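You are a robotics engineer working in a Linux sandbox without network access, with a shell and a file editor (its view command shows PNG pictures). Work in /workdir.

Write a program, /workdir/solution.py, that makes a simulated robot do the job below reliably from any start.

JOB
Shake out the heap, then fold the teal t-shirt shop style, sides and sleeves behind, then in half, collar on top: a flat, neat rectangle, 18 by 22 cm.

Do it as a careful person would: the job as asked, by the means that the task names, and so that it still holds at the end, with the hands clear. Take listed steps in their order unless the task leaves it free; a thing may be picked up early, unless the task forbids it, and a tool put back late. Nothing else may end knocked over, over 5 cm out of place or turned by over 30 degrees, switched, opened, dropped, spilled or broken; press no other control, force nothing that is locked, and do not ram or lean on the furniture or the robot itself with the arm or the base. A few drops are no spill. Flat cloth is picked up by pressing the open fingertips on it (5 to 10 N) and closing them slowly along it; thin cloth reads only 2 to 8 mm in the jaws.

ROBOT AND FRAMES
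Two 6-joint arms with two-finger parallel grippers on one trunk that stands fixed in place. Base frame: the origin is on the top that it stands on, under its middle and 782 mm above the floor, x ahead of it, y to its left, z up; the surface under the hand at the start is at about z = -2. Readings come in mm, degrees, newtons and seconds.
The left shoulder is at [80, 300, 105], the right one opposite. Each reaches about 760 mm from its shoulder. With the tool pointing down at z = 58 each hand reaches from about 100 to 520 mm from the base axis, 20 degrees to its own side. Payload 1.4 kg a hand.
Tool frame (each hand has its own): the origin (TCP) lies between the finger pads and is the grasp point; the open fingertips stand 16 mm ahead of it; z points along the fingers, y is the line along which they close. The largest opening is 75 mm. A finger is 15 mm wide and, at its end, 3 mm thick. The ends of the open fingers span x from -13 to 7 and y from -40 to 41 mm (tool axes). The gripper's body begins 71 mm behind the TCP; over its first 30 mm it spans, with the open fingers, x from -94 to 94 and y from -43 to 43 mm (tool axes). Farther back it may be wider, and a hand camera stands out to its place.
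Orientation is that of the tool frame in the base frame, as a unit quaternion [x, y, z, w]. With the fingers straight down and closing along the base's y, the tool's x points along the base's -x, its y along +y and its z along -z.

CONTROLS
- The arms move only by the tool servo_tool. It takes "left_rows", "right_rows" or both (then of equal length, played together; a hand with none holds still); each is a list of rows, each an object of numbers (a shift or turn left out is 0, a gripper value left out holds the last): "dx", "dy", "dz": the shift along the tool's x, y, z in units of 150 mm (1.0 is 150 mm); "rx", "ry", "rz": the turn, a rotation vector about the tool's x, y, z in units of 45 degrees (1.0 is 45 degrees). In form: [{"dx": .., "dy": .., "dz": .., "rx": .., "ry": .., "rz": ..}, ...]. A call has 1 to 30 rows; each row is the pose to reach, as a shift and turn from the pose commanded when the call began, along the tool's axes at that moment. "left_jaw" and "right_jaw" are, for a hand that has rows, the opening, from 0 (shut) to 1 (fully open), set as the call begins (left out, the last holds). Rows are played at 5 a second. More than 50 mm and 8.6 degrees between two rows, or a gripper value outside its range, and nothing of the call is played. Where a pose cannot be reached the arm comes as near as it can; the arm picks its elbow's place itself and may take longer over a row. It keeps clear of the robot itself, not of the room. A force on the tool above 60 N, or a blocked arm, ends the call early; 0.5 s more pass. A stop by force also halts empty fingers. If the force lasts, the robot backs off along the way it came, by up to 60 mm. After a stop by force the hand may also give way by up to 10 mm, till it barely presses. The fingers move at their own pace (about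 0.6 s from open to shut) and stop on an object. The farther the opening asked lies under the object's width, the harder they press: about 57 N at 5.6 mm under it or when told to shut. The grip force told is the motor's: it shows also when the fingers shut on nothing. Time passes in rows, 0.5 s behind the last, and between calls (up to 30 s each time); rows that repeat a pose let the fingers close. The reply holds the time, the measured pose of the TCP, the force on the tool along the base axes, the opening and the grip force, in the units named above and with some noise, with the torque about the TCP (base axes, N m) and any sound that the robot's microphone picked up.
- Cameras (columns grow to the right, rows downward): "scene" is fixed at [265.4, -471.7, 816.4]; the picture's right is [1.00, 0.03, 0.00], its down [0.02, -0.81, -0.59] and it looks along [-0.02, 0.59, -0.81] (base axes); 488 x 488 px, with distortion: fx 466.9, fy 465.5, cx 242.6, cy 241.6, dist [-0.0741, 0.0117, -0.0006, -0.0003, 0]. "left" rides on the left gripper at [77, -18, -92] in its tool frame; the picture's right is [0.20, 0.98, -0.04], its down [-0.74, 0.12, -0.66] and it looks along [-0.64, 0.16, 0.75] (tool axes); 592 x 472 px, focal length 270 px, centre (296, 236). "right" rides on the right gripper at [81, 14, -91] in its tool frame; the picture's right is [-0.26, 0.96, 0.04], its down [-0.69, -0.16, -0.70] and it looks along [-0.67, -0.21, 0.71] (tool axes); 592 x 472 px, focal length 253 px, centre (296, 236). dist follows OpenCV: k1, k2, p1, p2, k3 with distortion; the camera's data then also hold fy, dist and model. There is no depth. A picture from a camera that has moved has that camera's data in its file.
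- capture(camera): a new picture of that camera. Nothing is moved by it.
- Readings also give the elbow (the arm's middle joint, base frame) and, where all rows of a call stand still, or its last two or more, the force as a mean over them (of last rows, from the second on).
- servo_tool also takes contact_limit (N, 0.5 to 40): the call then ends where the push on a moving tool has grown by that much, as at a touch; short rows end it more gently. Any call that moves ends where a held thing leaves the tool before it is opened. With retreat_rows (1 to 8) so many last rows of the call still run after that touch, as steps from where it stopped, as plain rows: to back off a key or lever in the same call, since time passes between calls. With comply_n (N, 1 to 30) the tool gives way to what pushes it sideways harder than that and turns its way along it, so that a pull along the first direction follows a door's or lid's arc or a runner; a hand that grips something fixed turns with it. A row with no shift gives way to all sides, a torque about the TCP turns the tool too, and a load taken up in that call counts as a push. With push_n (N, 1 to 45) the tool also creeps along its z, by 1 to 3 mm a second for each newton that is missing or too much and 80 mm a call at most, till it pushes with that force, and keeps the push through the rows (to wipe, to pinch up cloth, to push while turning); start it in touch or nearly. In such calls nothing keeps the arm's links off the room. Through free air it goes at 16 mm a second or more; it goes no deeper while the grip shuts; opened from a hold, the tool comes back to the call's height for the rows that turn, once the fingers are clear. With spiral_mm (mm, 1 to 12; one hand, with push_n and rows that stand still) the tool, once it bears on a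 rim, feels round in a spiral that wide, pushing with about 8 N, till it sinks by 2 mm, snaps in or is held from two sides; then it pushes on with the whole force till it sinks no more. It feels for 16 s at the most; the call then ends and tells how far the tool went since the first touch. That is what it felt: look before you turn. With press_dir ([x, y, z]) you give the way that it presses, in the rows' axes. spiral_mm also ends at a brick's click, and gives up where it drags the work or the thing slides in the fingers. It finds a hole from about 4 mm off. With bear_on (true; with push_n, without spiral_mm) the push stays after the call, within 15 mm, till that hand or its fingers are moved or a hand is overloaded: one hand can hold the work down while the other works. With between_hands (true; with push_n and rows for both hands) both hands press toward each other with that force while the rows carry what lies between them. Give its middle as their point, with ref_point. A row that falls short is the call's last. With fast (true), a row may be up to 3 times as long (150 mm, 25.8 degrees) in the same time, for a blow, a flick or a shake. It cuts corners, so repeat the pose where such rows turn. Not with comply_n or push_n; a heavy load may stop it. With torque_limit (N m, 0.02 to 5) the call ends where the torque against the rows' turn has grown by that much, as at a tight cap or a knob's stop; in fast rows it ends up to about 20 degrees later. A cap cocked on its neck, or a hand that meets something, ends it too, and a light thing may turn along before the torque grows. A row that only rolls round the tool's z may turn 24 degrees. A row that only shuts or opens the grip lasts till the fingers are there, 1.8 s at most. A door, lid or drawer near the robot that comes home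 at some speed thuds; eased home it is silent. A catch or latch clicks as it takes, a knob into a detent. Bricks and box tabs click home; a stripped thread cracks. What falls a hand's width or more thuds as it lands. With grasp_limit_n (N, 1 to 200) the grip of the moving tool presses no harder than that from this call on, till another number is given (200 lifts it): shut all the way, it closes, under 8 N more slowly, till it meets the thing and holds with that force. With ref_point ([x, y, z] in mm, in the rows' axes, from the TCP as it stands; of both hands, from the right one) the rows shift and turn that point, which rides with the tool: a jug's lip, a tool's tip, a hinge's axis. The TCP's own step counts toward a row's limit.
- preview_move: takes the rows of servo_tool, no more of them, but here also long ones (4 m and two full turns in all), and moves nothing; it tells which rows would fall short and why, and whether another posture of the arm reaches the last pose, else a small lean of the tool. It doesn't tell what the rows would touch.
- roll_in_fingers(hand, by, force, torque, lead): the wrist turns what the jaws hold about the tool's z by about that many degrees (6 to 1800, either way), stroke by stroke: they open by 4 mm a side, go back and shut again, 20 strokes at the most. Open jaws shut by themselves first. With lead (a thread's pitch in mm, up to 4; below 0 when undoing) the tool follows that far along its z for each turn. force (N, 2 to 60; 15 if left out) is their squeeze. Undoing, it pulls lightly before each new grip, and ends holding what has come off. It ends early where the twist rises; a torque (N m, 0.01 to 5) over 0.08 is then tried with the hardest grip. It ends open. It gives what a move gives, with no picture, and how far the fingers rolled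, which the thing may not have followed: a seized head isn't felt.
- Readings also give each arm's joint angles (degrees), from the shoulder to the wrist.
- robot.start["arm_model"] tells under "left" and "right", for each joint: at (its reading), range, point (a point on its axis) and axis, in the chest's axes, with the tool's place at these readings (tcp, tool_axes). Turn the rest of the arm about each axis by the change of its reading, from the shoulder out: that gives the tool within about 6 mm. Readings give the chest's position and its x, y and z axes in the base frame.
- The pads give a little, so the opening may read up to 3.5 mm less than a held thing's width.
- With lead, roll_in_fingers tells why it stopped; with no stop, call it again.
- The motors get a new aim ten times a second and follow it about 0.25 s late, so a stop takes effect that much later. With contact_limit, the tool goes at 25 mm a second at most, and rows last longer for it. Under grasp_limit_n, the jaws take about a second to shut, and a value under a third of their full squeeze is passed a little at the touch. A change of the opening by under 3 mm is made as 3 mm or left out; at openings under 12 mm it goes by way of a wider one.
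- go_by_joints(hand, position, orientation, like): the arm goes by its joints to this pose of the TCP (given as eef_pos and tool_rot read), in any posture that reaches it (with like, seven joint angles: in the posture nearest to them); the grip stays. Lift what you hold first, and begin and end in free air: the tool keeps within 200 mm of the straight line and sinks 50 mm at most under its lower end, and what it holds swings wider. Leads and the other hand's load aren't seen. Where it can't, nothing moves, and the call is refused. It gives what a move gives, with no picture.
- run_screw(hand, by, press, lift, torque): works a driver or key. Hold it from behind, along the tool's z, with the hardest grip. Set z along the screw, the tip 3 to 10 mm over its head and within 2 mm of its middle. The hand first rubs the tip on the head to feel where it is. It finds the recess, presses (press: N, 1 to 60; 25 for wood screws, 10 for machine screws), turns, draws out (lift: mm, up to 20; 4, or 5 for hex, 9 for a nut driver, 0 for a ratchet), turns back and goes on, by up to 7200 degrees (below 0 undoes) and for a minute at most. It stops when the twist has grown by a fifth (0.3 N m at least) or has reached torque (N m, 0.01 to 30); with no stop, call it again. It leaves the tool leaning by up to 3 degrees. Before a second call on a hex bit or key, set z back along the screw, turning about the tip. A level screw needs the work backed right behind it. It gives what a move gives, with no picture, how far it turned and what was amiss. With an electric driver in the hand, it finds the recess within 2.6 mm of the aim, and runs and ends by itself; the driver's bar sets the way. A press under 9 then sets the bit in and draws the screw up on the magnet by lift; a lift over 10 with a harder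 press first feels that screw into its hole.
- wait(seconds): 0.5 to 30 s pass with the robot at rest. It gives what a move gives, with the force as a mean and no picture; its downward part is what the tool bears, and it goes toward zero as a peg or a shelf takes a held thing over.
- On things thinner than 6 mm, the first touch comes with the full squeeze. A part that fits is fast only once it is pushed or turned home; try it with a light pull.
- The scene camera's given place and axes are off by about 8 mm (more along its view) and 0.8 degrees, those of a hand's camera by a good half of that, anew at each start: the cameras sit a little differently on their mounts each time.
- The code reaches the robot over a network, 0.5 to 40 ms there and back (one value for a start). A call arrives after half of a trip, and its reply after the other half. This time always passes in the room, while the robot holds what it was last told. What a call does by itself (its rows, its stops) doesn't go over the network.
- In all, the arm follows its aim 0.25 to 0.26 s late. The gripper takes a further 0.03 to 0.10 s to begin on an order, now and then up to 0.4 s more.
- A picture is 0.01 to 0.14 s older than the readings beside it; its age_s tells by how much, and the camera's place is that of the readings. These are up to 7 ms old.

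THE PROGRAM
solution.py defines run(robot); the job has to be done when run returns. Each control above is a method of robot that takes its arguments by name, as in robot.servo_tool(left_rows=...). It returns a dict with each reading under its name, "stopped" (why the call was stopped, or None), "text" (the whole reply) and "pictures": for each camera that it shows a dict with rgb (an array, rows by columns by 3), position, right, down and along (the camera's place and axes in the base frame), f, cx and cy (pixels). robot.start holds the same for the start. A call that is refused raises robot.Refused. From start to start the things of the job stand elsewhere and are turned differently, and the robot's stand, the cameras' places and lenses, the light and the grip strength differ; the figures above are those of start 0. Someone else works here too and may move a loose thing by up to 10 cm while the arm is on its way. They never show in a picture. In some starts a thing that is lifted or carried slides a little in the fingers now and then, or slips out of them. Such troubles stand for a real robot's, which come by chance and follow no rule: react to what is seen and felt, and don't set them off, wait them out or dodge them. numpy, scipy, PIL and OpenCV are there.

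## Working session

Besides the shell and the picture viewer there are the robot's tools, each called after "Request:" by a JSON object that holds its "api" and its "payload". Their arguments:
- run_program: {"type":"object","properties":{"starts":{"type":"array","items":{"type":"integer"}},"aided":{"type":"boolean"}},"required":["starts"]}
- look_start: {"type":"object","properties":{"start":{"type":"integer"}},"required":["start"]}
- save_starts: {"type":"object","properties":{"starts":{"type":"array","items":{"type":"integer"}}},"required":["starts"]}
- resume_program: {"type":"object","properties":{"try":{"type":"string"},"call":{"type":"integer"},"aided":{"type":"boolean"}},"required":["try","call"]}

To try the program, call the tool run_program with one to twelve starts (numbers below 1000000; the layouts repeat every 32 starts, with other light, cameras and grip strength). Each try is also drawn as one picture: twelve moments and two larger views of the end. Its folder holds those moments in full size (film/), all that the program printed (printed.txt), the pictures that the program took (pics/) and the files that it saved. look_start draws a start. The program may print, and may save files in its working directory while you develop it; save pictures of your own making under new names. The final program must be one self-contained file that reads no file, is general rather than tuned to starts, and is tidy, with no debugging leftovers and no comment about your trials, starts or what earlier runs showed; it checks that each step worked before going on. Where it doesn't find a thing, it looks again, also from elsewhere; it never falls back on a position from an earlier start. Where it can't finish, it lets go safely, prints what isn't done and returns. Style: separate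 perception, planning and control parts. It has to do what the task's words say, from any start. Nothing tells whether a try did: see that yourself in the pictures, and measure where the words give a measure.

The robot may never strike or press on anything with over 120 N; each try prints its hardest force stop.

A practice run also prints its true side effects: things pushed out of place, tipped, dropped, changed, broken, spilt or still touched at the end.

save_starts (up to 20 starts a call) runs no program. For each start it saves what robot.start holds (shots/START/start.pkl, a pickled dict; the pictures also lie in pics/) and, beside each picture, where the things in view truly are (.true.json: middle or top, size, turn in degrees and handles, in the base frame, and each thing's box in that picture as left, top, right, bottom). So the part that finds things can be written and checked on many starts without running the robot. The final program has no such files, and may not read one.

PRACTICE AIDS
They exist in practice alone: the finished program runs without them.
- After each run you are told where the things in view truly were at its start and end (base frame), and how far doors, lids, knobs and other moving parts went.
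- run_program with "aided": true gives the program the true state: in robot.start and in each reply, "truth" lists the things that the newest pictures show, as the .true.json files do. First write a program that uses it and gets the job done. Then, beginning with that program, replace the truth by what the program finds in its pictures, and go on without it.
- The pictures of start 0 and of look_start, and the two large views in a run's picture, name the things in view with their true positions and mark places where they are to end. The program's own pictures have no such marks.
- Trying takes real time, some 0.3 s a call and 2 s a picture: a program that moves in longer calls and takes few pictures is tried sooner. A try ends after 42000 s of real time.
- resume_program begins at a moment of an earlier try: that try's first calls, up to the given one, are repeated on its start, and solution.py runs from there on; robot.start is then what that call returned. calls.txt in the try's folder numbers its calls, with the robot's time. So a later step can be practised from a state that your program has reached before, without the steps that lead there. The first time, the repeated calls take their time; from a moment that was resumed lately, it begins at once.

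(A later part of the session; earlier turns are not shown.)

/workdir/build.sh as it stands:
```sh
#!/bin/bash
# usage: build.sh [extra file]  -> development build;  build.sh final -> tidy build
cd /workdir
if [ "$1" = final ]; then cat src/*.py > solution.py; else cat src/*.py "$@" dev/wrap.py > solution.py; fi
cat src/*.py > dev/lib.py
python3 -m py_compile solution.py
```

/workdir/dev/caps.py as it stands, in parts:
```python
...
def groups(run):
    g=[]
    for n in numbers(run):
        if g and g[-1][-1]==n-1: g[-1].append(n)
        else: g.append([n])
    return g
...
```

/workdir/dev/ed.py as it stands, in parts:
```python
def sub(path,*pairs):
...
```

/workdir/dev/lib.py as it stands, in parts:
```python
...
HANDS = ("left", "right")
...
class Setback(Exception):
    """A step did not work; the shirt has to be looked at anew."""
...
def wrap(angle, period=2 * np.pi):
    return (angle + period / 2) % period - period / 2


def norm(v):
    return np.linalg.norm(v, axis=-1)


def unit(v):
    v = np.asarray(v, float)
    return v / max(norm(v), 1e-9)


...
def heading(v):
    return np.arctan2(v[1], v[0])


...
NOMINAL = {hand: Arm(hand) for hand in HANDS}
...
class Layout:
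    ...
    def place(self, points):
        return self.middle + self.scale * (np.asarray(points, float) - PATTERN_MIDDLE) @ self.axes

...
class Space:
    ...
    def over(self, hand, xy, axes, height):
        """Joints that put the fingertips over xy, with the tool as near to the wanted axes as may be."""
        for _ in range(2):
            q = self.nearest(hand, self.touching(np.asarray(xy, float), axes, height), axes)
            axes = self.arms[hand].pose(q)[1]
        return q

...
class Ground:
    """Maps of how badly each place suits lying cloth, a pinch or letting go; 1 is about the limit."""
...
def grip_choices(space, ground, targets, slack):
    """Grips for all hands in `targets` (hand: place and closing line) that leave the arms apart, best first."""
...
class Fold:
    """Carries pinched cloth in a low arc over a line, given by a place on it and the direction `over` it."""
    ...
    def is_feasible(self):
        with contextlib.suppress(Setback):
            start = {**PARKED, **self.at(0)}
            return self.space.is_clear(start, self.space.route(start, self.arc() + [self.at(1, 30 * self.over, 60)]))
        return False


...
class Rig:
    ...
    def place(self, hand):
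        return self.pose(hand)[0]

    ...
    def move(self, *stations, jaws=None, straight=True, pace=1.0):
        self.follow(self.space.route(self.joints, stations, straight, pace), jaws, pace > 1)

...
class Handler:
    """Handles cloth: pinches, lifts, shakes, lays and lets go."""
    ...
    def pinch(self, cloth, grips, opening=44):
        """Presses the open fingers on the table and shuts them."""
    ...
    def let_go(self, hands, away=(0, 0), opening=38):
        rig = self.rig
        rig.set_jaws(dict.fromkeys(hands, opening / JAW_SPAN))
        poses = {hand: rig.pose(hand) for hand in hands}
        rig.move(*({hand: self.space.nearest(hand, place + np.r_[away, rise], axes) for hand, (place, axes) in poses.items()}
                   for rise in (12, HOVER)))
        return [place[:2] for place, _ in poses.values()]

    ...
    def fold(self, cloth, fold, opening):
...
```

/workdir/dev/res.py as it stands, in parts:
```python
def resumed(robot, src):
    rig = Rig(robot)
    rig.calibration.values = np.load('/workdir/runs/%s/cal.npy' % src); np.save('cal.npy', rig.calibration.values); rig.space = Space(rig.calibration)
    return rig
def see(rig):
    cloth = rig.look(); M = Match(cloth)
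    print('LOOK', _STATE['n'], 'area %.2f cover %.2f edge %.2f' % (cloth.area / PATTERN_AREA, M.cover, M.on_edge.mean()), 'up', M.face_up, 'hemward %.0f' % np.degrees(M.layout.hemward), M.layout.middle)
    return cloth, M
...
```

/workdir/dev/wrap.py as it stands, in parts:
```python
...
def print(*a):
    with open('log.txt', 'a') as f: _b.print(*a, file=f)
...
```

```bash
cd /workdir && cat dev/exp6.py dev/res.py dev/e.py dev/replay.py dev/looks.py dev/fake.py dev/ed.py dev/sum.sh dev/show.py dev/caps.py
```

```text
def side_fold(space, cloth, layout, hand, P):
    s = SIDE[hand]; ground = Ground(cloth)
    out = s * layout.axes[0]; hem = -layout.axes[1]
    if P['pick'] == 'low': tip = cloth.outline[norm(cloth.outline - layout.place((s * 215, 228))).argmin()]
    else: tip = cloth.outline[norm(cloth.outline - layout.place((s * 235, 258))).argmin()]
    over = unit(-out - np.tan(np.radians(P['bias'])) * hem)
    xy = tip + 12 * cloth.inward(tip)
    line = layout.place((s * (90 + P['short']) / layout.scale, layout.local(xy)[1]))
    for grips in itertools.islice(grip_choices(space, ground, {hand: (xy, over)}, np.pi / 2), 8):
        f = Fold(space, grips, line, over, 0.6, 16)
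        if f.is_feasible(): return f
    raise Setback('no side fold')
def half_fold(space, cloth, layout, P):
    ground = Ground(cloth); loc = layout.local(cloth.outline); over = -layout.axes[1]
    mid = layout.local(cloth.middle)[0]
    hem = np.median(loc[(loc[:, 1] < 60) & (abs(loc[:, 0] - mid) < 60), 1]); top = loc[:, 1].max()
    line = layout.place((mid, (hem + top) / 2))
    edge = lambda u: cloth.outline[np.argmin(abs(loc[:, 0] - mid - u) + 1e3 * (loc[:, 1] < 300))]
    if P['hands'] == 2:
        for lean, twist in itertools.product(np.radians([20, 25, 30, 35, 40]), np.radians([0, 15, 30])):
            grips = {h: Grip(edge(SIDE[h] * 66) + 14 * over, tool_axes(layout.hemward - SIDE[h] * (np.pi / 2 - twist), lean)) for h in HANDS}
            f = Fold(space, grips, line, over, 0.5, 24)
            try:
                if space.gap(f.at(0)) > ARM_GAP - 8 and f.is_feasible(): print('two', np.degrees([lean, twist])); return f
            except Setback: pass
    for hand in HANDS:
        for grips in itertools.islice(grip_choices(space, ground, {hand: (edge(0) + 12 * over, over)}, np.pi / 4), 8):
            f = Fold(space, grips, line, over, 0.5, 24)
            if f.is_feasible(): print('one', hand); return f
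    raise Setback('no half fold')
def see(rig):
    cloth = rig.look(); M = Match(cloth)
    print('LOOK', _STATE['n'], 'area %.2f cover %.2f edge %.2f' % (cloth.area / PATTERN_AREA, M.cover, M.on_edge.mean()), 'up', M.face_up, 'hemward %.0f' % np.degrees(M.layout.hemward))
    return cloth, M
def setback(e): print('SETBACK', e, '/'.join(f.name for f in _tb.extract_tb(e.__traceback__)[1:]))
def run(robot):
    import os; st = int(os.getcwd().split('start')[-1].split('_')[0]) if 'start' in os.getcwd() else int(abs(robot.start['left_eef_pos'][0]) * 1000)
    rng = np.random.default_rng(st)
    rig = Rig(robot); rig.calibrate(); H = Handler(rig); last, held, fails, finals = None, (), 0, []
    for step in range(12):
        try:
            cloth, M = see(rig)
            if M.face_up is False and abs(wrap(M.layout.hemward)) < .4:
                finals.append(last)
                if M.cover > (.9 if step < 8 else .84) and (len(finals) > 1 or step > 7): break
            if step == 11: return
            share = rng.choice([.45, .7, 1.0]); SHOULDER_GRIP[:] = NECK_SIDE + share * (SHOULDER_END - NECK_SIDE); SHOULDER_CLOSING[0] = rng.choice([0, np.pi / 2])
            move = next(itertools.islice(Planner(rig.space, cloth, last, held).moves(), max(fails - 1, 0), None))
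            print('PLAN', move.name + ('(%.2f,%d)' % (share, SHOULDER_CLOSING[0] > 0) if move.name == 'shoulders' else '') + (':%.0f' % np.degrees(move.lays[0].layout.hemward) if move.lays else ''), {h: g.xy for h, g in move.grips.items()})
            held = H.carry_out(cloth, move); last = move.name; fails = 0
        except Setback as e:
            setback(e); H.recover(); fails += 1
    layout = M.layout
    try:
        for hand in HANDS:
            P = dict(pick=rng.choice(['low', 'mid']), bias=rng.choice([3, 7]), short=0); print('PLAN', 'fold(%s,%d)' % (P['pick'], P['bias']))
            H.fold(cloth, side_fold(rig.space, cloth, layout, hand, P), 40); cloth, _ = see(rig)
        P = dict(hands=1 + st % 2); print('PLAN', 'half%d' % P['hands'])
        H.fold(cloth, half_fold(rig.space, cloth, layout, P), 40); see(rig)
    except Setback as e:
        setback(e); H.recover(); see(rig)
def resumed(robot, src):
    rig = Rig(robot)
    rig.calibration.values = np.load('/workdir/runs/%s/cal.npy' % src); np.save('cal.npy', rig.calibration.values); rig.space = Space(rig.calibration)
    return rig
def see(rig):
    cloth = rig.look(); M = Match(cloth)
    print('LOOK', _STATE['n'], 'area %.2f cover %.2f edge %.2f' % (cloth.area / PATTERN_AREA, M.cover, M.on_edge.mean()), 'up', M.face_up, 'hemward %.0f' % np.degrees(M.layout.hemward), M.layout.middle)
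    return cloth, M
def setback(e): print('SETBACK', e, '/'.join(f.name for f in _tb.extract_tb(e.__traceback__)[1:]))
def press(rig, grips, force=6, opening=40):
    S = rig.space; depths = dict.fromkeys(grips, -1.0)
    pressed = lambda: {h: S.over(h, *g, -depths[h]) for h, g in grips.items()}
    rig.travel(S.stations(grips, 60), dict.fromkeys(grips, opening / 75))
    rig.move(*(S.stations(grips, h) for h in (30, 16, 7)), pressed())
    for _ in range(4):
        missing = {h: force - rig.reading[h + "_wrist_force"][2] for h in grips}
        if max(missing.values()) < 0: break
        depths = {h: depths[h] + np.clip((missing[h] + 2) / 2.5, 0, 4) for h in grips}; rig.move(pressed())
    return depths
def slide(rig, cloth, points, pivot, shift, turn):
    S = rig.space
    grips = next(grip_choices(S, Ground(cloth), {h: (xy, across(bearing(S.outward(h, xy) - turn / 2))) for h, xy in points.items()}, np.pi / 2))
    d = press(rig, grips)
    at = lambda s, up=0: {h: S.over(h, pivot + s * np.array(shift) + rz(s * turn)[:2, :2] @ (g.xy - pivot), rz(s * turn) @ g.axes, up - d[h]) for h, g in grips.items()}
    rig.move(*[at(s) for s in np.linspace(0, .5, 7)[1:]]); rig.move(*[at(s) for s in np.linspace(.5, 1, 7)[1:]]); rig.move(at(1, 15), at(1, 60))
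def run(robot):
    rig = resumed(robot, '018_start3'); cloth, M = see(rig); Y = M.layout
    slide(rig, cloth, {'left': Y.place((110, 170)), 'right': Y.place((-110, 200))}, Y.middle, (-50, 20), np.radians(50)); cloth, M = see(rig); Y = M.layout
    slide(rig, cloth, {'left': Y.place((60, 80)), 'right': Y.place((-60, 320))}, Y.middle, (20, 0), np.radians(45)); see(rig)
from caps import *
def look_at(run,n):
    """The views of the look that ended with call n."""
    G=[g for g in groups(run) if g[-1]<=n]; ns=list(G[-1]); k=-2
    while len(G[k])==2 and G[k][-1]==ns[0]-2 and len(ns)<8: ns=G[k]+ns; k-=1
    cal=cal_of(run); return L.Cloth([load(run,i,cal) for i in ns],cal.table),L.Space(cal),ns
# looks.py cols w runglob:n,n | runglob:all | runglob:-1   (n = call number of a LOOK line, or index when negative)
from replay import *
from fit import annotate
cols=int(sys.argv[1]); w=int(sys.argv[2]); ims=[]
for a in sys.argv[3:]:
    pat,items=a.split(':')
    for run in sorted(glob.glob('/workdir/runs/'+pat),key=lambda r:(r.split('start')[0],int(r.split('start')[1]))):
        N=[int(l.split()[1]) for l in open(run+'/log.txt') if l.startswith('LOOK')]
        for n in (N if items=='all' else N[int(items[:-1]):] if items.endswith('+') else [int(i) if int(i)>0 else N[int(i)] for i in items.split(',')]):
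            ims.append(annotate(run,look_at(run,n)[2],w))
sheet(ims,cols)
"""Kinematic stand-in for the robot, to catch planning errors without a try."""
import sys,pickle; sys.path.insert(0,'/workdir'); import numpy as np
import solution as L
from scipy.spatial.transform import Rotation
L.print=print
class Fake:
    class Refused(Exception): pass
    def __init__(s):
        s.q={h:L.JOINT_HOME.copy() for h in L.HANDS}; s.w={h:75. for h in L.HANDS}; s.t=0; s.start=s.read()
    def read(s):
        r=dict(stopped=None,text='',t=s.t)
        for h in L.HANDS:
            d=np.degrees(s.q[h]); g=L.SIDE[h]; r[h+'_joint angles']=[-g*d[0],d[1],0,d[2],d[3],90-g*d[4],-g*d[5]]
            r[h+'_eef_pos']=L.NOMINAL[h].pose(s.q[h])[0]; r[h+'_width']=s.w[h]; r[h+'_wrist_force']=np.zeros(3)
        return r
    def capture(s,camera): return dict(pictures={camera:s.pics[camera]})
    def go_by_joints(s,hand,position,orientation):
        s.q[hand]=L.NOMINAL[hand].solve(np.array(position),Rotation.from_quat(orientation).as_matrix()); return s.read()
    def wait(s,seconds): s.t+=seconds; return s.read()
    def servo_tool(s,**k):
        for h in L.HANDS:
            if h+'_rows' in k:
                p,R=L.NOMINAL[h].pose(s.q[h]); v=np.array([k[h+'_rows'][-1][a] for a in L.ROW_KEYS]); n=len(k[h+'_rows'])
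                lo,hi=L.JOINT_LOW,L.JOINT_HIGH; L.JOINT_LOW=lo-.01; L.JOINT_HIGH=hi+.01
                s.q[h]=L.NOMINAL[h].solve(p+R@v[:3]*150,R@Rotation.from_rotvec(v[3:]*45,degrees=True).as_matrix()); L.JOINT_LOW,L.JOINT_HIGH=lo,hi
                if h+'_jaw' in k: s.w[h]=max(3,75*k[h+'_jaw'])
        s.t+=n/5+.5; r=s.read(); print('  t%.1f'%s.t,n,*[(r[h+'_eef_pos'].round(),np.degrees(s.q[h]).round()) for h in L.HANDS if h+'_rows' in k]); return r
np.set_printoptions(override_repr=lambda a: str(a))
_clear=L.Space.is_clear
def clear(s,start,rows):
    ok=_clear(s,start,rows)
    if not ok and VERBOSE[0]:
        for r in rows: print('      gap %.0f'%s.gap(r),*[(round(s.margin(h,r[h])),s.arms[h].pose(r[h])[0].astype(int).tolist(),np.degrees(r[h]).astype(int).tolist()) for h in L.HANDS])
    return ok
VERBOSE=[True]
L.Space.is_clear=clear
def sub(path,*pairs):
    path='/workdir/'+path; s=open(path).read()
    for a,b in zip(pairs[::2],pairs[1::2]):
        if isinstance(a,tuple):
            i=s.index(a[0]); j=s.index(a[1],i+1) if a[1] else len(s); s=s[:i]+b+s[j:]
        else:
            assert s.count(a)==1,(s.count(a),a); s=s.replace(a,b)
    open(path,'w').write(s)
#!/bin/bash
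cd /workdir/runs; for d in $(ls -d $1* | sort -V); do echo -n "${d#*start}:"; grep -E "^(LOOK|PLAN|SETBACK|Trace|NOTE)|  !" $d/log.txt | sed -e 's/  */ /g; s/; the commanded pose.*//; s/approached as far as the arm can//' | awk '/^LOOK/{printf " #%s[%s %s %s]", $2,substr($6,2),substr($10,1,1),$12; next} /^PLAN/{printf " %s", $2; next} {printf " |%s|", substr($0,1,110)}'; echo; done
# show.py cols w run:items   items: gN = merged map of group N, N = raw capture N, rN = raw pictures of group N
from caps import *
cols=int(sys.argv[1]); w=int(sys.argv[2]); ims=[]
for a in sys.argv[3:]:
    pat,items=a.split(':')
    for run in sorted(glob.glob('/workdir/runs/'+pat)):
        G=groups(run); cal=cal_of(run); nm=run.split('start')[-1]
        for it in items.split(','):
          try:
            if it[0]=='g':
                V=[load(run,n,cal) for k in it[1:].split('+') for n in G[int(k)]]; s=w/370
                im=cv2.resize(merged(V,cal.table+4),None,fx=s,fy=s,interpolation=cv2.INTER_CUBIC if s>1 else cv2.INTER_AREA)
                draw_truth(im,V[0].truth,s); ims.append(label(crop(im,s),nm+' #%d'%V[0].n))
            else:
                for n in (G[int(it[1:])] if it[0]=='r' else [int(it)]):
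                    v=load(run,n,cal); s=w/592; ims.append(label(cv2.resize(v.rgb,None,fx=s,fy=s,interpolation=cv2.INTER_AREA),nm+' #%d'%n))
          except (IndexError,FileNotFoundError): pass
sheet(ims,cols)
import sys,pickle,glob,os,re; sys.path.insert(0,'/workdir/dev')
import numpy as np, cv2
import lib as L
np.set_printoptions(precision=1,suppress=True,linewidth=200)
def cal_of(run):
    c=L.Calibration()
    if os.path.exists(run+'/cal.npy'): c.values=np.load(run+'/cal.npy')
    return c
def load(run,n,cal=None):
    d=pickle.load(open(f'{run}/cap{n:03d}.pkl','rb'))
    if d['pic']['rgb'].ndim<3: d['pic']['rgb']=cv2.imdecode(d['pic']['rgb'],1)
    v=(cal or cal_of(run)).correct(L.View(d['cam'],d['pic'],d['read'])); v.truth=d['truth']; v.read=d['read']; v.n=n
    return v
def numbers(run): return sorted(int(f[-7:-4]) for f in glob.glob(run+'/cap*.pkl'))
def groups(run):
    g=[]
    for n in numbers(run):
        if g and g[-1][-1]==n-1: g[-1].append(n)
        else: g.append([n])
    return g
def merged(views,z):
    acc=0;w=0
    for v in views:
        rgb,seen=v.on_plane(z)
        d=np.hypot(L.MAP_X-v.place[0],L.MAP_Y-v.place[1])
        k=seen*(1e-3 if v.camera=='scene' else 1)/(100+d)**4*1e9
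        acc=acc+rgb*k[...,None]; w=w+k
    return (acc/np.maximum(w,1e-12)[...,None]).astype(np.uint8)
def px(xy,s=1): return tuple(int(round(a)) for a in (L.xy_to_cell(xy)+.5)*s-.5)
def draw_truth(im,t,s=1):
    if not t: return
    for p,c in zip(t['own_corners']+[t['neck']],[(255,0,0),(255,0,0),(255,255,0),(255,255,0),(255,0,255)]): cv2.circle(im,px(p,s),3,c,1)
def label(im,t):
    cv2.putText(im,t,(3,12),0,.45,(0,0,0),3); cv2.putText(im,t,(3,12),0,.45,(255,255,255),1); return im
def crop(im,s=1,x=(660,60),y=(400,-340)):
    a=px([x[0],y[0]],s); b=px([x[1],y[1]],s); return np.ascontiguousarray(im[a[1]:b[1],a[0]:b[0]])
def sheet(ims,cols,out='/workdir/view/m.jpg'):
    ims=list(ims); h=max(i.shape[0] for i in ims); w=max(i.shape[1] for i in ims)
    ims=[np.pad(i,((0,h-i.shape[0]),(0,w-i.shape[1]),(0,0))) for i in ims]
    while len(ims)%cols: ims.append(0*ims[0])
    cv2.imwrite(out,np.vstack([np.hstack(ims[i:i+cols]) for i in range(0,len(ims),cols)])[...,::-1],[1,92])
if __name__=='__main__':
    # caps.py cols scale run:groupindex[,groupindex] ...
    cols=int(sys.argv[1]); s=float(sys.argv[2]); ims=[]
    for a in sys.argv[3:]:
        pat,gs=a.split(':')
        for run in sorted(glob.glob('/workdir/runs/'+pat)):
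            G=groups(run); cal=cal_of(run)
            for g in (range(4,len(G)) if gs=='all' else map(int,gs.split(','))):
                if g>=len(G): continue
                V=[load(run,n,cal) for n in G[g]]
                im=cv2.resize(merged(V,cal.table+4),None,fx=s,fy=s,interpolation=cv2.INTER_CUBIC if s>1 else cv2.INTER_AREA)
                draw_truth(im,V[0].truth,s); ims.append(label(crop(im,s),run.split('start')[-1]+' #%d'%G[g][0]))
    sheet(ims,cols)
```

```bash
cd /workdir/dev && python3 - <<'E'
from ed import sub
sub('dev/replay.py',"while len(G[k])==2","while -k<=len(G) and len(G[k])==2")
E
cat fit.py; python3 looks.py 3 480 '019_start3:all'; ./sum.sh 018
```

```text
# fit.py cols w run:g-1+-2,...
from caps import *
import time
def annotate(run,ns,w):
    cal=cal_of(run); V=[v for v in (load(run,n,cal) for n in ns) if v.camera!='scene']; s=w/370
    im=cv2.resize(merged(V,cal.table+4),None,fx=s,fy=s,interpolation=cv2.INTER_CUBIC if s>1 else cv2.INTER_AREA)
    t=time.time(); C=L.Cloth(V,cal.table); M=L.Match(C)
    for p,ok in zip(M.layout.place(L.PATTERN_EDGE),M.on_edge): cv2.circle(im,px(p,s),0,(255,255,255) if ok else (255,60,60),1)
    for p,a in C.corners(): cv2.putText(im,'%d'%np.degrees(a),px(p,s),0,.3,(0,0,0))
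    draw_truth(im,V[0].truth,s)
    return label(crop(im,s),run.split('start')[-1]+' #%d c%.2f s%.2f e%.2f k%.2f p%d'%(V[0].n,M.cover,M.spill,M.on_edge.mean(),M.layout.scale,C.print_area))
if __name__=='__main__':
    cols=int(sys.argv[1]); w=int(sys.argv[2]); ims=[]
    for a in sys.argv[3:]:
        pat,items=a.split(':')
        for run in sorted(glob.glob('/workdir/runs/'+pat)):
            G=groups(run)
            for it in items.split(','): ims.append(annotate(run,[n for k in it[1:].split('+') for n in G[int(k)]],w))
    sheet(ims,cols)
0: #27[.24 N 341] heap #50[.38 N 98] end #68[.46 N 179] corners:200 #91[.78 T 9] shoulders(0.45,0):140 #114[.87 F 149] side:110 #143[.84 T 115] shoulders(0.70,1):0 |SETBACK the way is not clear carry_out/spread/let_go/move/follow| #171[.51 N 5] corners:210 #204[.79 T 117] shoulders(1.00,1):200 #233[.86 T 209] shoulders(0.70,1):200 #262[.90 T 207] hem:0 #285[.91 F 13] fold(low,7) #303[.70 F 4] fold(mid,3) #321[.56 N 14] half1 #339[.29 N 104]
1: #27[.22 N 1] heap #44[.22 N 331] end #61[.28 N 156] ends:160 #92[.41 N 24] corners:200 #120[.58 N 147] end #137[.27 N 82] ends:210 #160[.56 N 309] corners:200 #188[.53 N 116] hem:200 #210[.74 F 119] side:110 #230[.59 N 318] hem:200 | ! left hand out of reach, : row 1 (row 1: the arm can't take that pose from this posture; short by 0.0 mm and| |SETBACK a move ended early carry_out/spread/let_go/set_jaws/play| #266[.62 N 206] corners:160 #293[.85 F 110]
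2: #27[.34 N 86] heap |SETBACK the way is not clear carry_out/draw_out/move/follow| #49[.31 N 222] heap |SETBACK the way is not clear carry_out/draw_out/move/follow| #71[.32 N 224] heap |SETBACK the way is not clear carry_out/draw_out/move/follow| #93[.29 N 127] heap |SETBACK the way is not clear carry_out/draw_out/move/follow| #116[.30 N 347] heap |SETBACK the way is not clear carry_out/draw_out/move/follow| #138[.31 N 140] heap |SETBACK the way is not clear carry_out/draw_out/move/follow| #161[.33 N 352] heap |SETBACK the way is not clear carry_out/draw_out/move/follow| #183[.41 N 257] heap |SETBACK the way is not clear carry_out/draw_out/move/follow| #205[.41 N 91] heap |SETBACK the way is not clear carry_out/draw_out/move/follow| #227[.42 N 92] heap |SETBACK the way is not clear carry_out/draw_out/move/follow| #249[.47 N 241] heap |SETBACK the way is not clear carry_out/draw_out/move/follow| #272[.48 N 242]
3: #24[.20 N 26] heap #41[.28 N 5] end #58[.38 N 80] ends:160 #81[.75 T 205] shoulders(1.00,1):0 #103[.79 F 2] hem:0 #125[.92 F 359] fold(low,3) #142[.81 F 357] fold(mid,3) #159[.62 F 6] half2 #177[.33 N 3]
6: #27[.32 N 318] heap | ! left hand out of reach, : row 3 (row 3: the arm would meet the robot's body; short by 18.0 mm and 0.0 degre| |SETBACK a move ended early carry_out/pinch/move/follow/play| #47[.32 N 317] heap |SETBACK the way is not clear carry_out/draw_out/move/follow| #68[.30 N 209] heap |SETBACK the way is not clear carry_out/draw_out/move/follow| #89[.30 N 205] heap |SETBACK the way is not clear carry_out/draw_out/move/follow| #110[.27 N 43] heap |SETBACK the way is not clear carry_out/draw_out/move/follow| #131[.31 N 300] heap |SETBACK the way is not clear carry_out/draw_out/move/follow| #152[.28 N 135] heap |SETBACK the way is not clear carry_out/draw_out/move/follow|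 #173[.33 N 40] heap |SETBACK the way is not clear carry_out/draw_out/move/follow| #194[.35 N 317] heap |SETBACK the way is not clear carry_out/pinch/move/follow| #210[.34 N 47] heap |SETBACK the way is not clear carry_out/draw_out/move/follow| #231[.31 N 190] heap |SETBACK the way is not clear carry_out/pinch/travel| #244[.31 N 189]
7: #27[.36 N 24] heap #44[.23 N 181] end #61[.26 N 165] ends:220 #86[.62 N 320] corners:200 #108[.77 T 5] corners:180 |SETBACK the way is not clear carry_out/spread/let_go/move/follow| #135[.61 N 265] hem:200 #155[.89 F 201] side:180 #177[.79 T 204] shoulders(0.70,1):0 #203[.90 F 1] fold(low,7) #220[.82 F 1] fold(low,3) #237[.58 N 174] half2 |SETBACK the way is not clear fold/pinch/travel| #244[.58 N 174]
9: #24[.19 N 259] heap #41[.25 N 15] end #58[.39 N 198] ends:170 #81[.69 F 354] hem:0 #106[.92 T 358] shoulders(0.70,1):70 |SETBACK the way is not clear carry_out/spread/let_go/move/follow| #135[.91 T 67] shoulders(1.00,1):70 |SETBACK the way is not clear carry_out/spread/let_go/move/follow| #162[.90 T 72] shoulders(1.00,1):200 #187[.56 N 125] hem:200 #212[.79 T 286] side:220 | ! right hand out of reach, : row 21 (row 21: the arm would meet the other arm; short by 3.0 mm and 9.0 degree| |SETBACK a move ended early carry_out/spread/follow/play| | ! stopped (left hand): the arm was blocked (arm near the other arm)| #245[.23 N 142] corners:190 #276[.76 F 208] side:190 #303[.78 T 32]
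10: #24[.18 N 103] heap |SETBACK the way is not clear carry_out/draw_out/move/follow| #42[.19 N 200] heap |SETBACK the way is not clear carry_out/draw_out/move/follow| #60[.19 N 117] heap |SETBACK the way is not clear carry_out/draw_out/move/follow| #78[.20 N 120] heap |SETBACK the way is not clear carry_out/draw_out/move/follow| #96[.21 N 207] heap |SETBACK the way is not clear carry_out/draw_out/move/follow| #114[.21 N 76] heap |SETBACK the way is not clear carry_out/draw_out/move/follow| #132[.23 N 74] heap |SETBACK the way is not clear carry_out/draw_out/move/follow| #150[.25 N 88] heap |SETBACK the way is not clear carry_out/draw_out/move/follow| #168[.25 N 341] heap |SETBACK the way is not clear carry_out/draw_out/move/follow| #186[.27 N 266] heap |SETBACK the way is not clear carry_out/draw_out/move/follow| #204[.27 N 274] heap |SETBACK the way is not clear carry_out/draw_out/move/follow| #222[.28 N 274]
11: #27[.31 N 116] heap #51[.28 N 318] end #68[.41 N 261] corners:210 #104[.71 F 296] hem:0 #127[.89 T 84] side:180 |SETBACK the way is not clear carry_out/spread/let_go/move/follow| #158[.86 T 183] shoulders(0.70,1):200 #187[.92 T 193] hem:0 #208[.81 F 0] shoulders(0.70,0):200 #229[.81 T 192] hem:0 #248[.82 F 344] shoulders(1.00,1):200 #269[.76 T 197] hem:0 #290[.76 F 8]
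12: #24[.20 N 205] heap |SETBACK the way is not clear carry_out/draw_out/move/follow| #42[.21 N 323] heap |SETBACK the way is not clear carry_out/draw_out/move/follow| #62[.21 N 326] heap |SETBACK the way is not clear carry_out/draw_out/move/follow| #77[.22 N 40] heap |SETBACK the way is not clear carry_out/draw_out/move/follow| #92[.23 N 135] heap |SETBACK the way is not clear carry_out/draw_out/move/follow| #108[.24 N 136] heap |SETBACK the way is not clear carry_out/draw_out/move/follow| #123[.25 N 45] heap |SETBACK the way is not clear carry_out/draw_out/move/follow| #138[.27 N 226] heap |SETBACK the way is not clear carry_out/draw_out/move/follow| #153[.27 N 65] heap |SETBACK the way is not clear carry_out/draw_out/move/follow| #169[.27 N 65] heap |SETBACK the way is not clear carry_out/draw_out/move/follow| #184[.26 N 155] heap |SETBACK the way is not clear carry_out/draw_out/move/follow| #199[.27 N 157]
13: #27[.24 N 118] heap |SETBACK the way is not clear carry_out/draw_out/move/follow| #49[.24 N 126] heap |SETBACK the way is not clear carry_out/draw_out/move/follow| #71[.24 N 40] heap |SETBACK the way is not clear carry_out/draw_out/move/follow| #93[.25 N 41] heap |SETBACK the way is not clear carry_out/draw_out/move/follow| #114[.27 N 41] heap |SETBACK the way is not clear carry_out/draw_out/move/follow| #136[.28 N 39] heap |SETBACK the way is not clear carry_out/draw_out/move/follow| #158[.33 N 89] heap |SETBACK the way is not clear carry_out/draw_out/move/follow| #181[.33 N 65] heap |SETBACK the way is not clear carry_out/draw_out/move/follow| #203[.34 N 110] heap |SETBACK the way is not clear carry_out/draw_out/move/follow| #225[.35 N 111] heap |SETBACK the way is not clear carry_out/draw_out/move/follow| #247[.36 N 112] heap |SETBACK the way is not clear carry_out/draw_out/move/follow|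 #269[.38 N 109]
14: #27[.23 N 136] heap #44[.29 N 82] end #67[.36 N 67] ends:160 #97[.35 N 161] corners:180 #119[.33 N 176] corners:200 |SETBACK a place is out of reach carry_out/spread/shake/<genexpr>/aloft/at/over/nearest| #153[.25 N 6] corners:180 |SETBACK the way is not clear carry_out/spread/let_go/move/follow| #183[.58 N 325] corners:160 #206[.90 T 84] shoulders(0.45,1):0 #229[.52 N 7] corners:160 |SETBACK the way is not clear see/look/views_from/travel| #263[.71 T 101] shoulders(1.00,1):0 #284[.86 F 1] fold(mid,7) #301[.76 F 0] fold(mid,3) #318[.58 N 9] half1 #335[.38 N 183]
```

View /workdir/view/m.jpg

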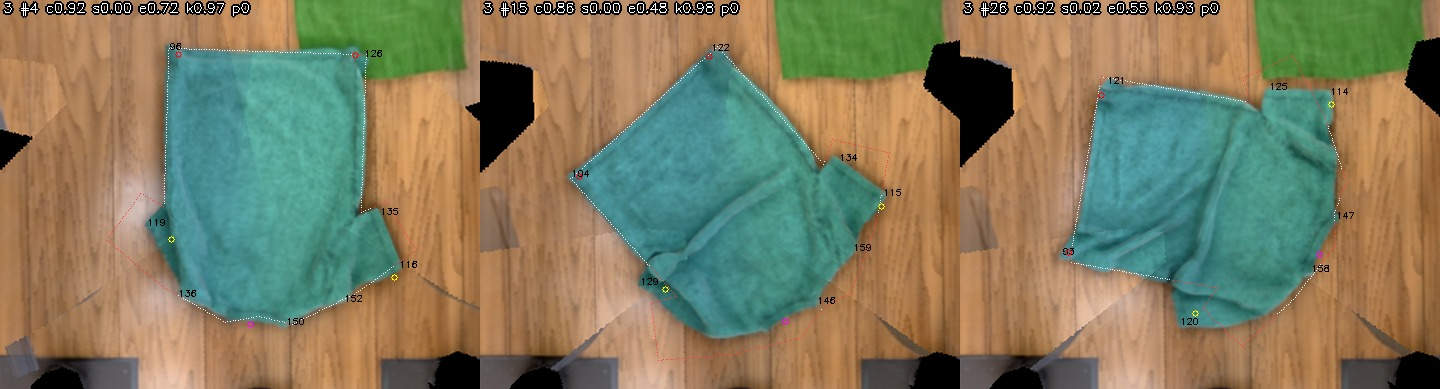

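View /workdir/start0/pics/000_scene.png

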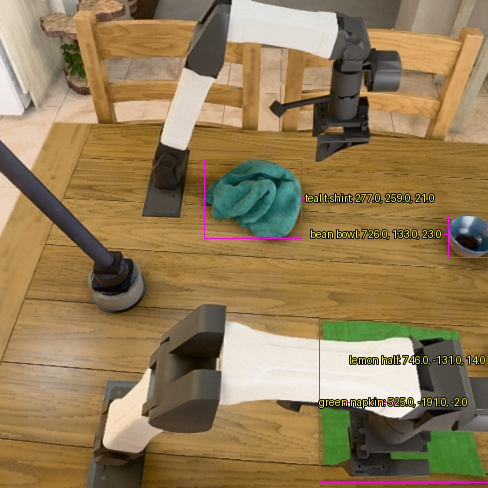

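```bash
cd /workdir/dev && python3 looks.py 4 380 '018_start3:-4+' '018_start0:-4+' '018_start14:-4+'
```

```text
(no output)
```

View /workdir/view/m.jpg

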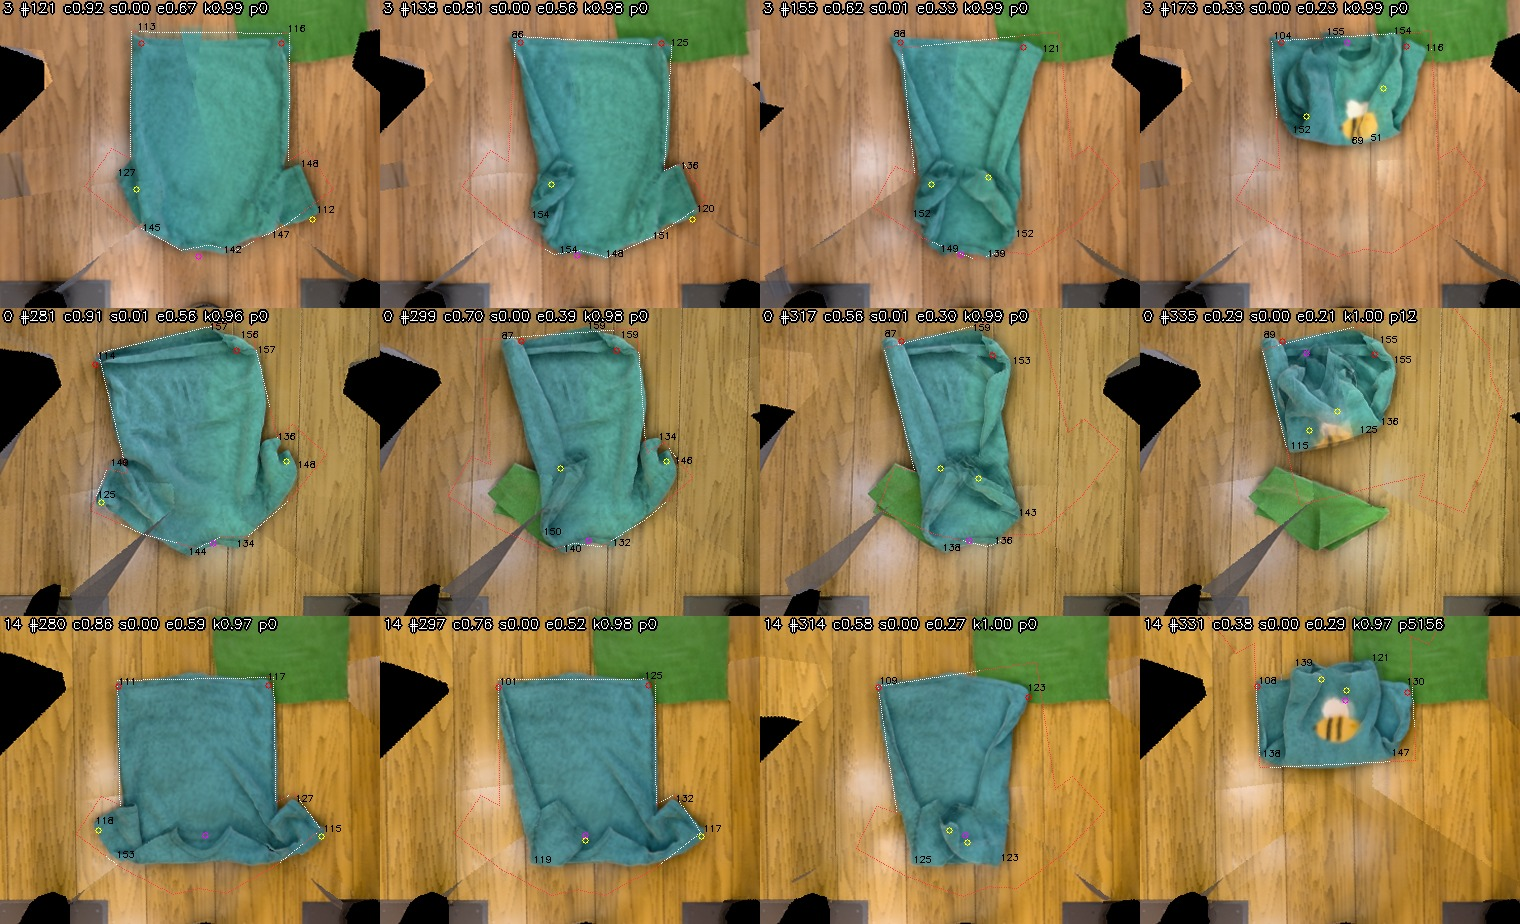

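```bash
cd /workdir/dev && python3 looks.py 4 380 '018_start0:262,114,143' '018_start7:203,155' '018_start9:106,135,162' '018_start11:127,158,187' '018_start14:206'
```

```text
(no output)
```

View /workdir/view/m.jpg

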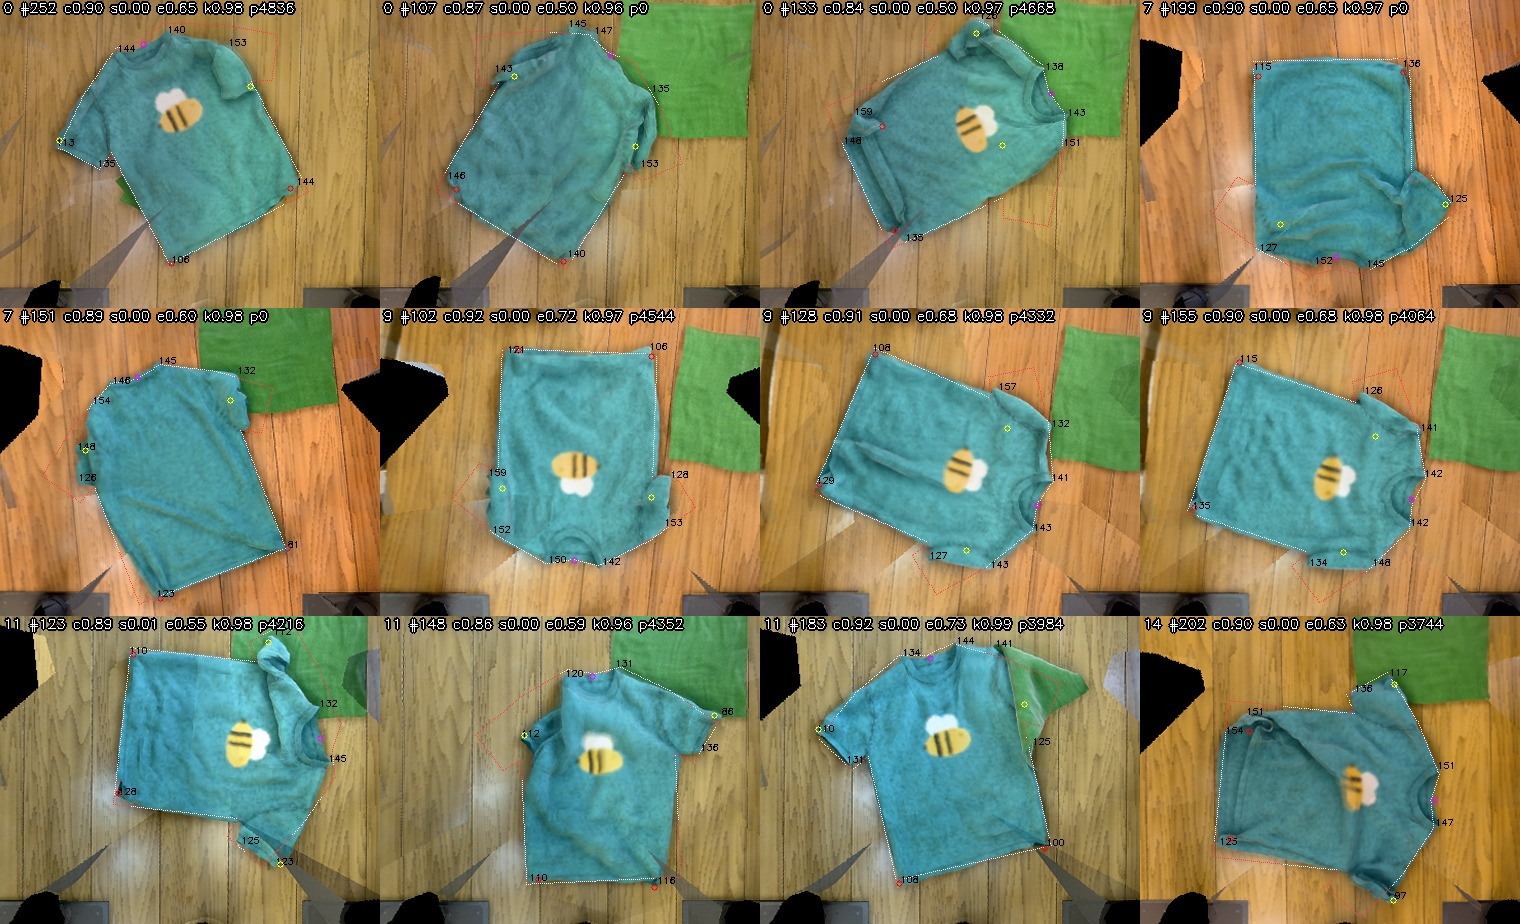

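```bash
cd /workdir && cat >> dev/res.py <<'E'
def fold1(rig, cloth, xy, line, over, arch=.6, landing=14, opening=36, hands=HANDS, slack=np.pi/2):
    for hand in sorted(hands, key=lambda h: norm(xy - NOMINAL[h].base[:2])):
        for grips in itertools.islice(grip_choices(rig.space, Ground(cloth), {hand: (xy, over)}, slack), 8):
            f = Fold(rig.space, grips, line, over, arch, landing)
            if f.is_feasible():
                print('PLAN fold', hand, xy, 'closing off by %.0f' % np.degrees(wrap(heading(grips[hand].axes[:, 1]) - heading(over), np.pi)))
                return Handler(rig).fold(cloth, f, opening)
    raise Setback('no fold')
def drag(rig, cloth, hand, xy, shift, opening=36):
    H = Handler(rig); S = rig.space; shift = np.array(shift, float)
    grips = next(grip_choices(S, Ground(cloth), {hand: (xy, unit(shift))}, np.pi / 2)); g = grips[hand]
    H.pinch(cloth, grips, opening)
    rig.move(*[{hand: S.over(hand, xy + s * shift, g.axes, 10)} for s in np.linspace(0, 1, int(norm(shift) / 15) + 2)[1:]])
    H.let_go([hand], 12 * unit(shift))
E
cat > dev/e.py <<'E'
def run(robot):
    rig = resumed(robot, '018_start3'); cloth, M = see(rig); Y = M.layout; out = Y.axes[0]
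    near = lambda uv: cloth.outline[norm(cloth.outline - Y.place(uv)).argmin()]
    fold1(rig, cloth, near((170, 30)) - 8 * out, Y.place((88, 0)), -out); cloth, M = see(rig)
    fold1(rig, cloth, near((230, 260)) - 10 * out, Y.place((92, 0)), -out); cloth, M = see(rig)
    drag(rig, cloth, 'left', near((120, 150)) - 10 * out, (-30, 130)); cloth, M = see(rig)
E
./build.sh dev/res.py dev/e.py
```

```text
(no output)
```

Request:
{"api": "resume_program", "payload": {"try": "018_start3", "call": 125, "aided": true}}

```text
start 3: the program ran to its end; ended at 200 s after 56 calls; force stops 0; side effects: none; picture: runs/020_start3/film.png
truly, at the start (base frame, mm): teal t-shirt middle [401.0, 243.0, 26.0], its own corners (two of the hem, then the upper outer ends) [[421.0, 250.0, 1.0], [451.0, 286.0, 28.0], [434.0, 326.0, 0.0], [367.0, 203.0, 0.0]], the middle of its top edge [345.0, 316.0, 5.0], 20% lying open; green napkin middle [671.0, -177.0, -1.0], its own corners [[808.0, -311.0, -1.0], [807.0, -51.0, 0.0], [544.0, -48.0, -1.0], [545.0, -309.0, 0.0]], 100% lying open
truly, at the end (base frame, mm): teal t-shirt middle [361.0, 77.0, 7.0], its own corners (two of the hem, then the upper outer ends) [[550.0, 171.0, 18.0], [579.0, 5.0, 19.0], [288.0, -127.0, 7.0], [305.0, 131.0, 13.0]], the middle of its top edge [180.0, 57.0, 1.0], 66% lying open; green napkin middle [668.0, -183.0, -1.0], its own corners [[813.0, -308.0, -1.0], [795.0, -49.0, 0.0], [532.0, -64.0, 0.0], [550.0, -323.0, 0.0]], 100% lying open
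truly, parts that move: lantern switch turns from 0 (shut) to 60 (open) degrees: 0 at the start, 0 to 0 on the way, 0 at the end
```

```bash
cd /workdir/dev; ./sum.sh 020; grep PLAN ../runs/020*/log.txt; python3 looks.py 4 380 '020_start3:all'; cp ../view/m.jpg ../view/a.jpg; python3 -c "
from caps import *
print(groups('/workdir/runs/020_start3'))"
```

```text
3: #8[.92 F 358] fold #25[.79 F 356] fold #42[.72 F 355] #56[.73 F 5]
PLAN fold left [558.2 130. ] closing off by 0
PLAN fold left [324.9 163.7] closing off by 0
[[4, 5], [7, 8], [10], [15, 16, 17], [21, 22], [24, 25], [27], [32, 33, 34], [38, 39], [41, 42], [44], [52, 53], [55, 56]]
```

View /workdir/view/a.jpg

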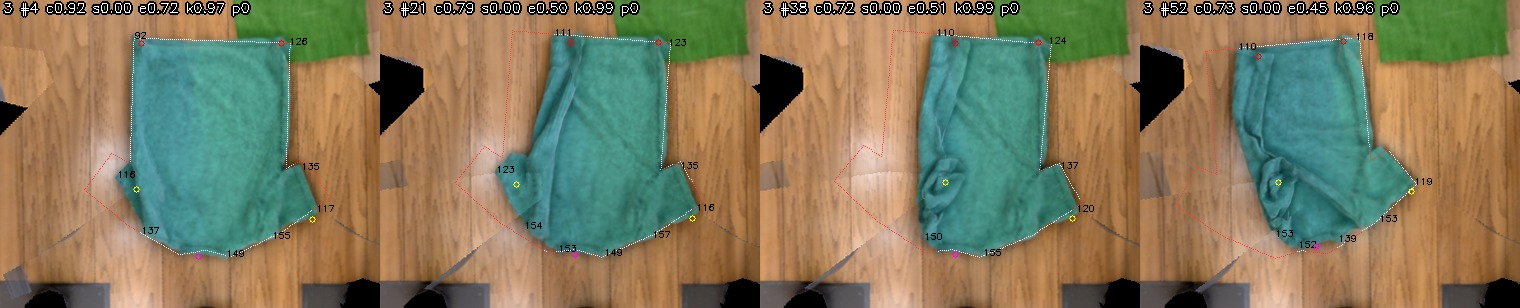

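```bash
cd /workdir/dev && python3 show.py 3 500 '020_start3:10,15,16,24,25,42'; grep -E "^  #(9|1[0-9]|20) " ../runs/020*/log.txt | cut -c1-170
```

```text
  #9 t161.0 w6 l[549 132 79] F[5 -1 1] w36.0 r[428 -213 327] F[-1 0 -2] w0.0 | [576 126 1][575 -147 20][233 -207 2][292 136 4][161 15 2] 0.84 34
  #11 t162.6 w14 l[548 133 14] F[-4 1 12] w35.9 r[428 -213 327] F[-1 -0 -2] w0.0 | [581 125 1][575 -147 20][233 -207 2][292 136 4][161 15 2] 0.84 34
  #12 t163.5 w19 l[552 128 14] F[-1 -1 13] w2.2 r[428 -213 327] F[-2 -0 -2] w0.0 | [582 126 8][577 -144 20][234 -207 3][296 136 4][163 19 2] 0.84 34
  #13 t164.4 w25 l[549 130 21] F[-3 1 -1] w2.2 r[428 -213 327] F[-2 -0 -2] w0.0 | [580 130 5][577 -142 19][234 -207 3][296 136 4][163 19 2] 0.85 34
  #14 t167.8 w45 l[545 26 24] F[1 0 1] w2.2 r[428 -213 327] F[-2 -0 -2] w0.0 | [575 33 12][577 -142 20][234 -207 3][300 136 4][164 20 1] 0.74 36
  #18 t168.8 w53 l[546 25 24] F[-3 1 0] w30.1 r[428 -213 327] F[-2 0 -2] w0.0 | [575 40 16][577 -142 20][234 -207 3][300 136 4][164 20 1] 0.75 35
  #19 t170.1 w60 l[542 -3 80] F[4 -2 0] w30.1 r[428 -213 327] F[-0 0 -2] w0.0 | [577 30 20][577 -142 20][234 -207 3][300 136 4][164 20 1] 0.75 34
  #20 t172.0 w61 l[274 125 357] F[2 -0 1] w30.1 r[272 -125 355] F[1 -1 2] w0.0 | [577 30 20][577 -142 20][234 -207 3][300 136 4][164 20 1] 0.75 34
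```

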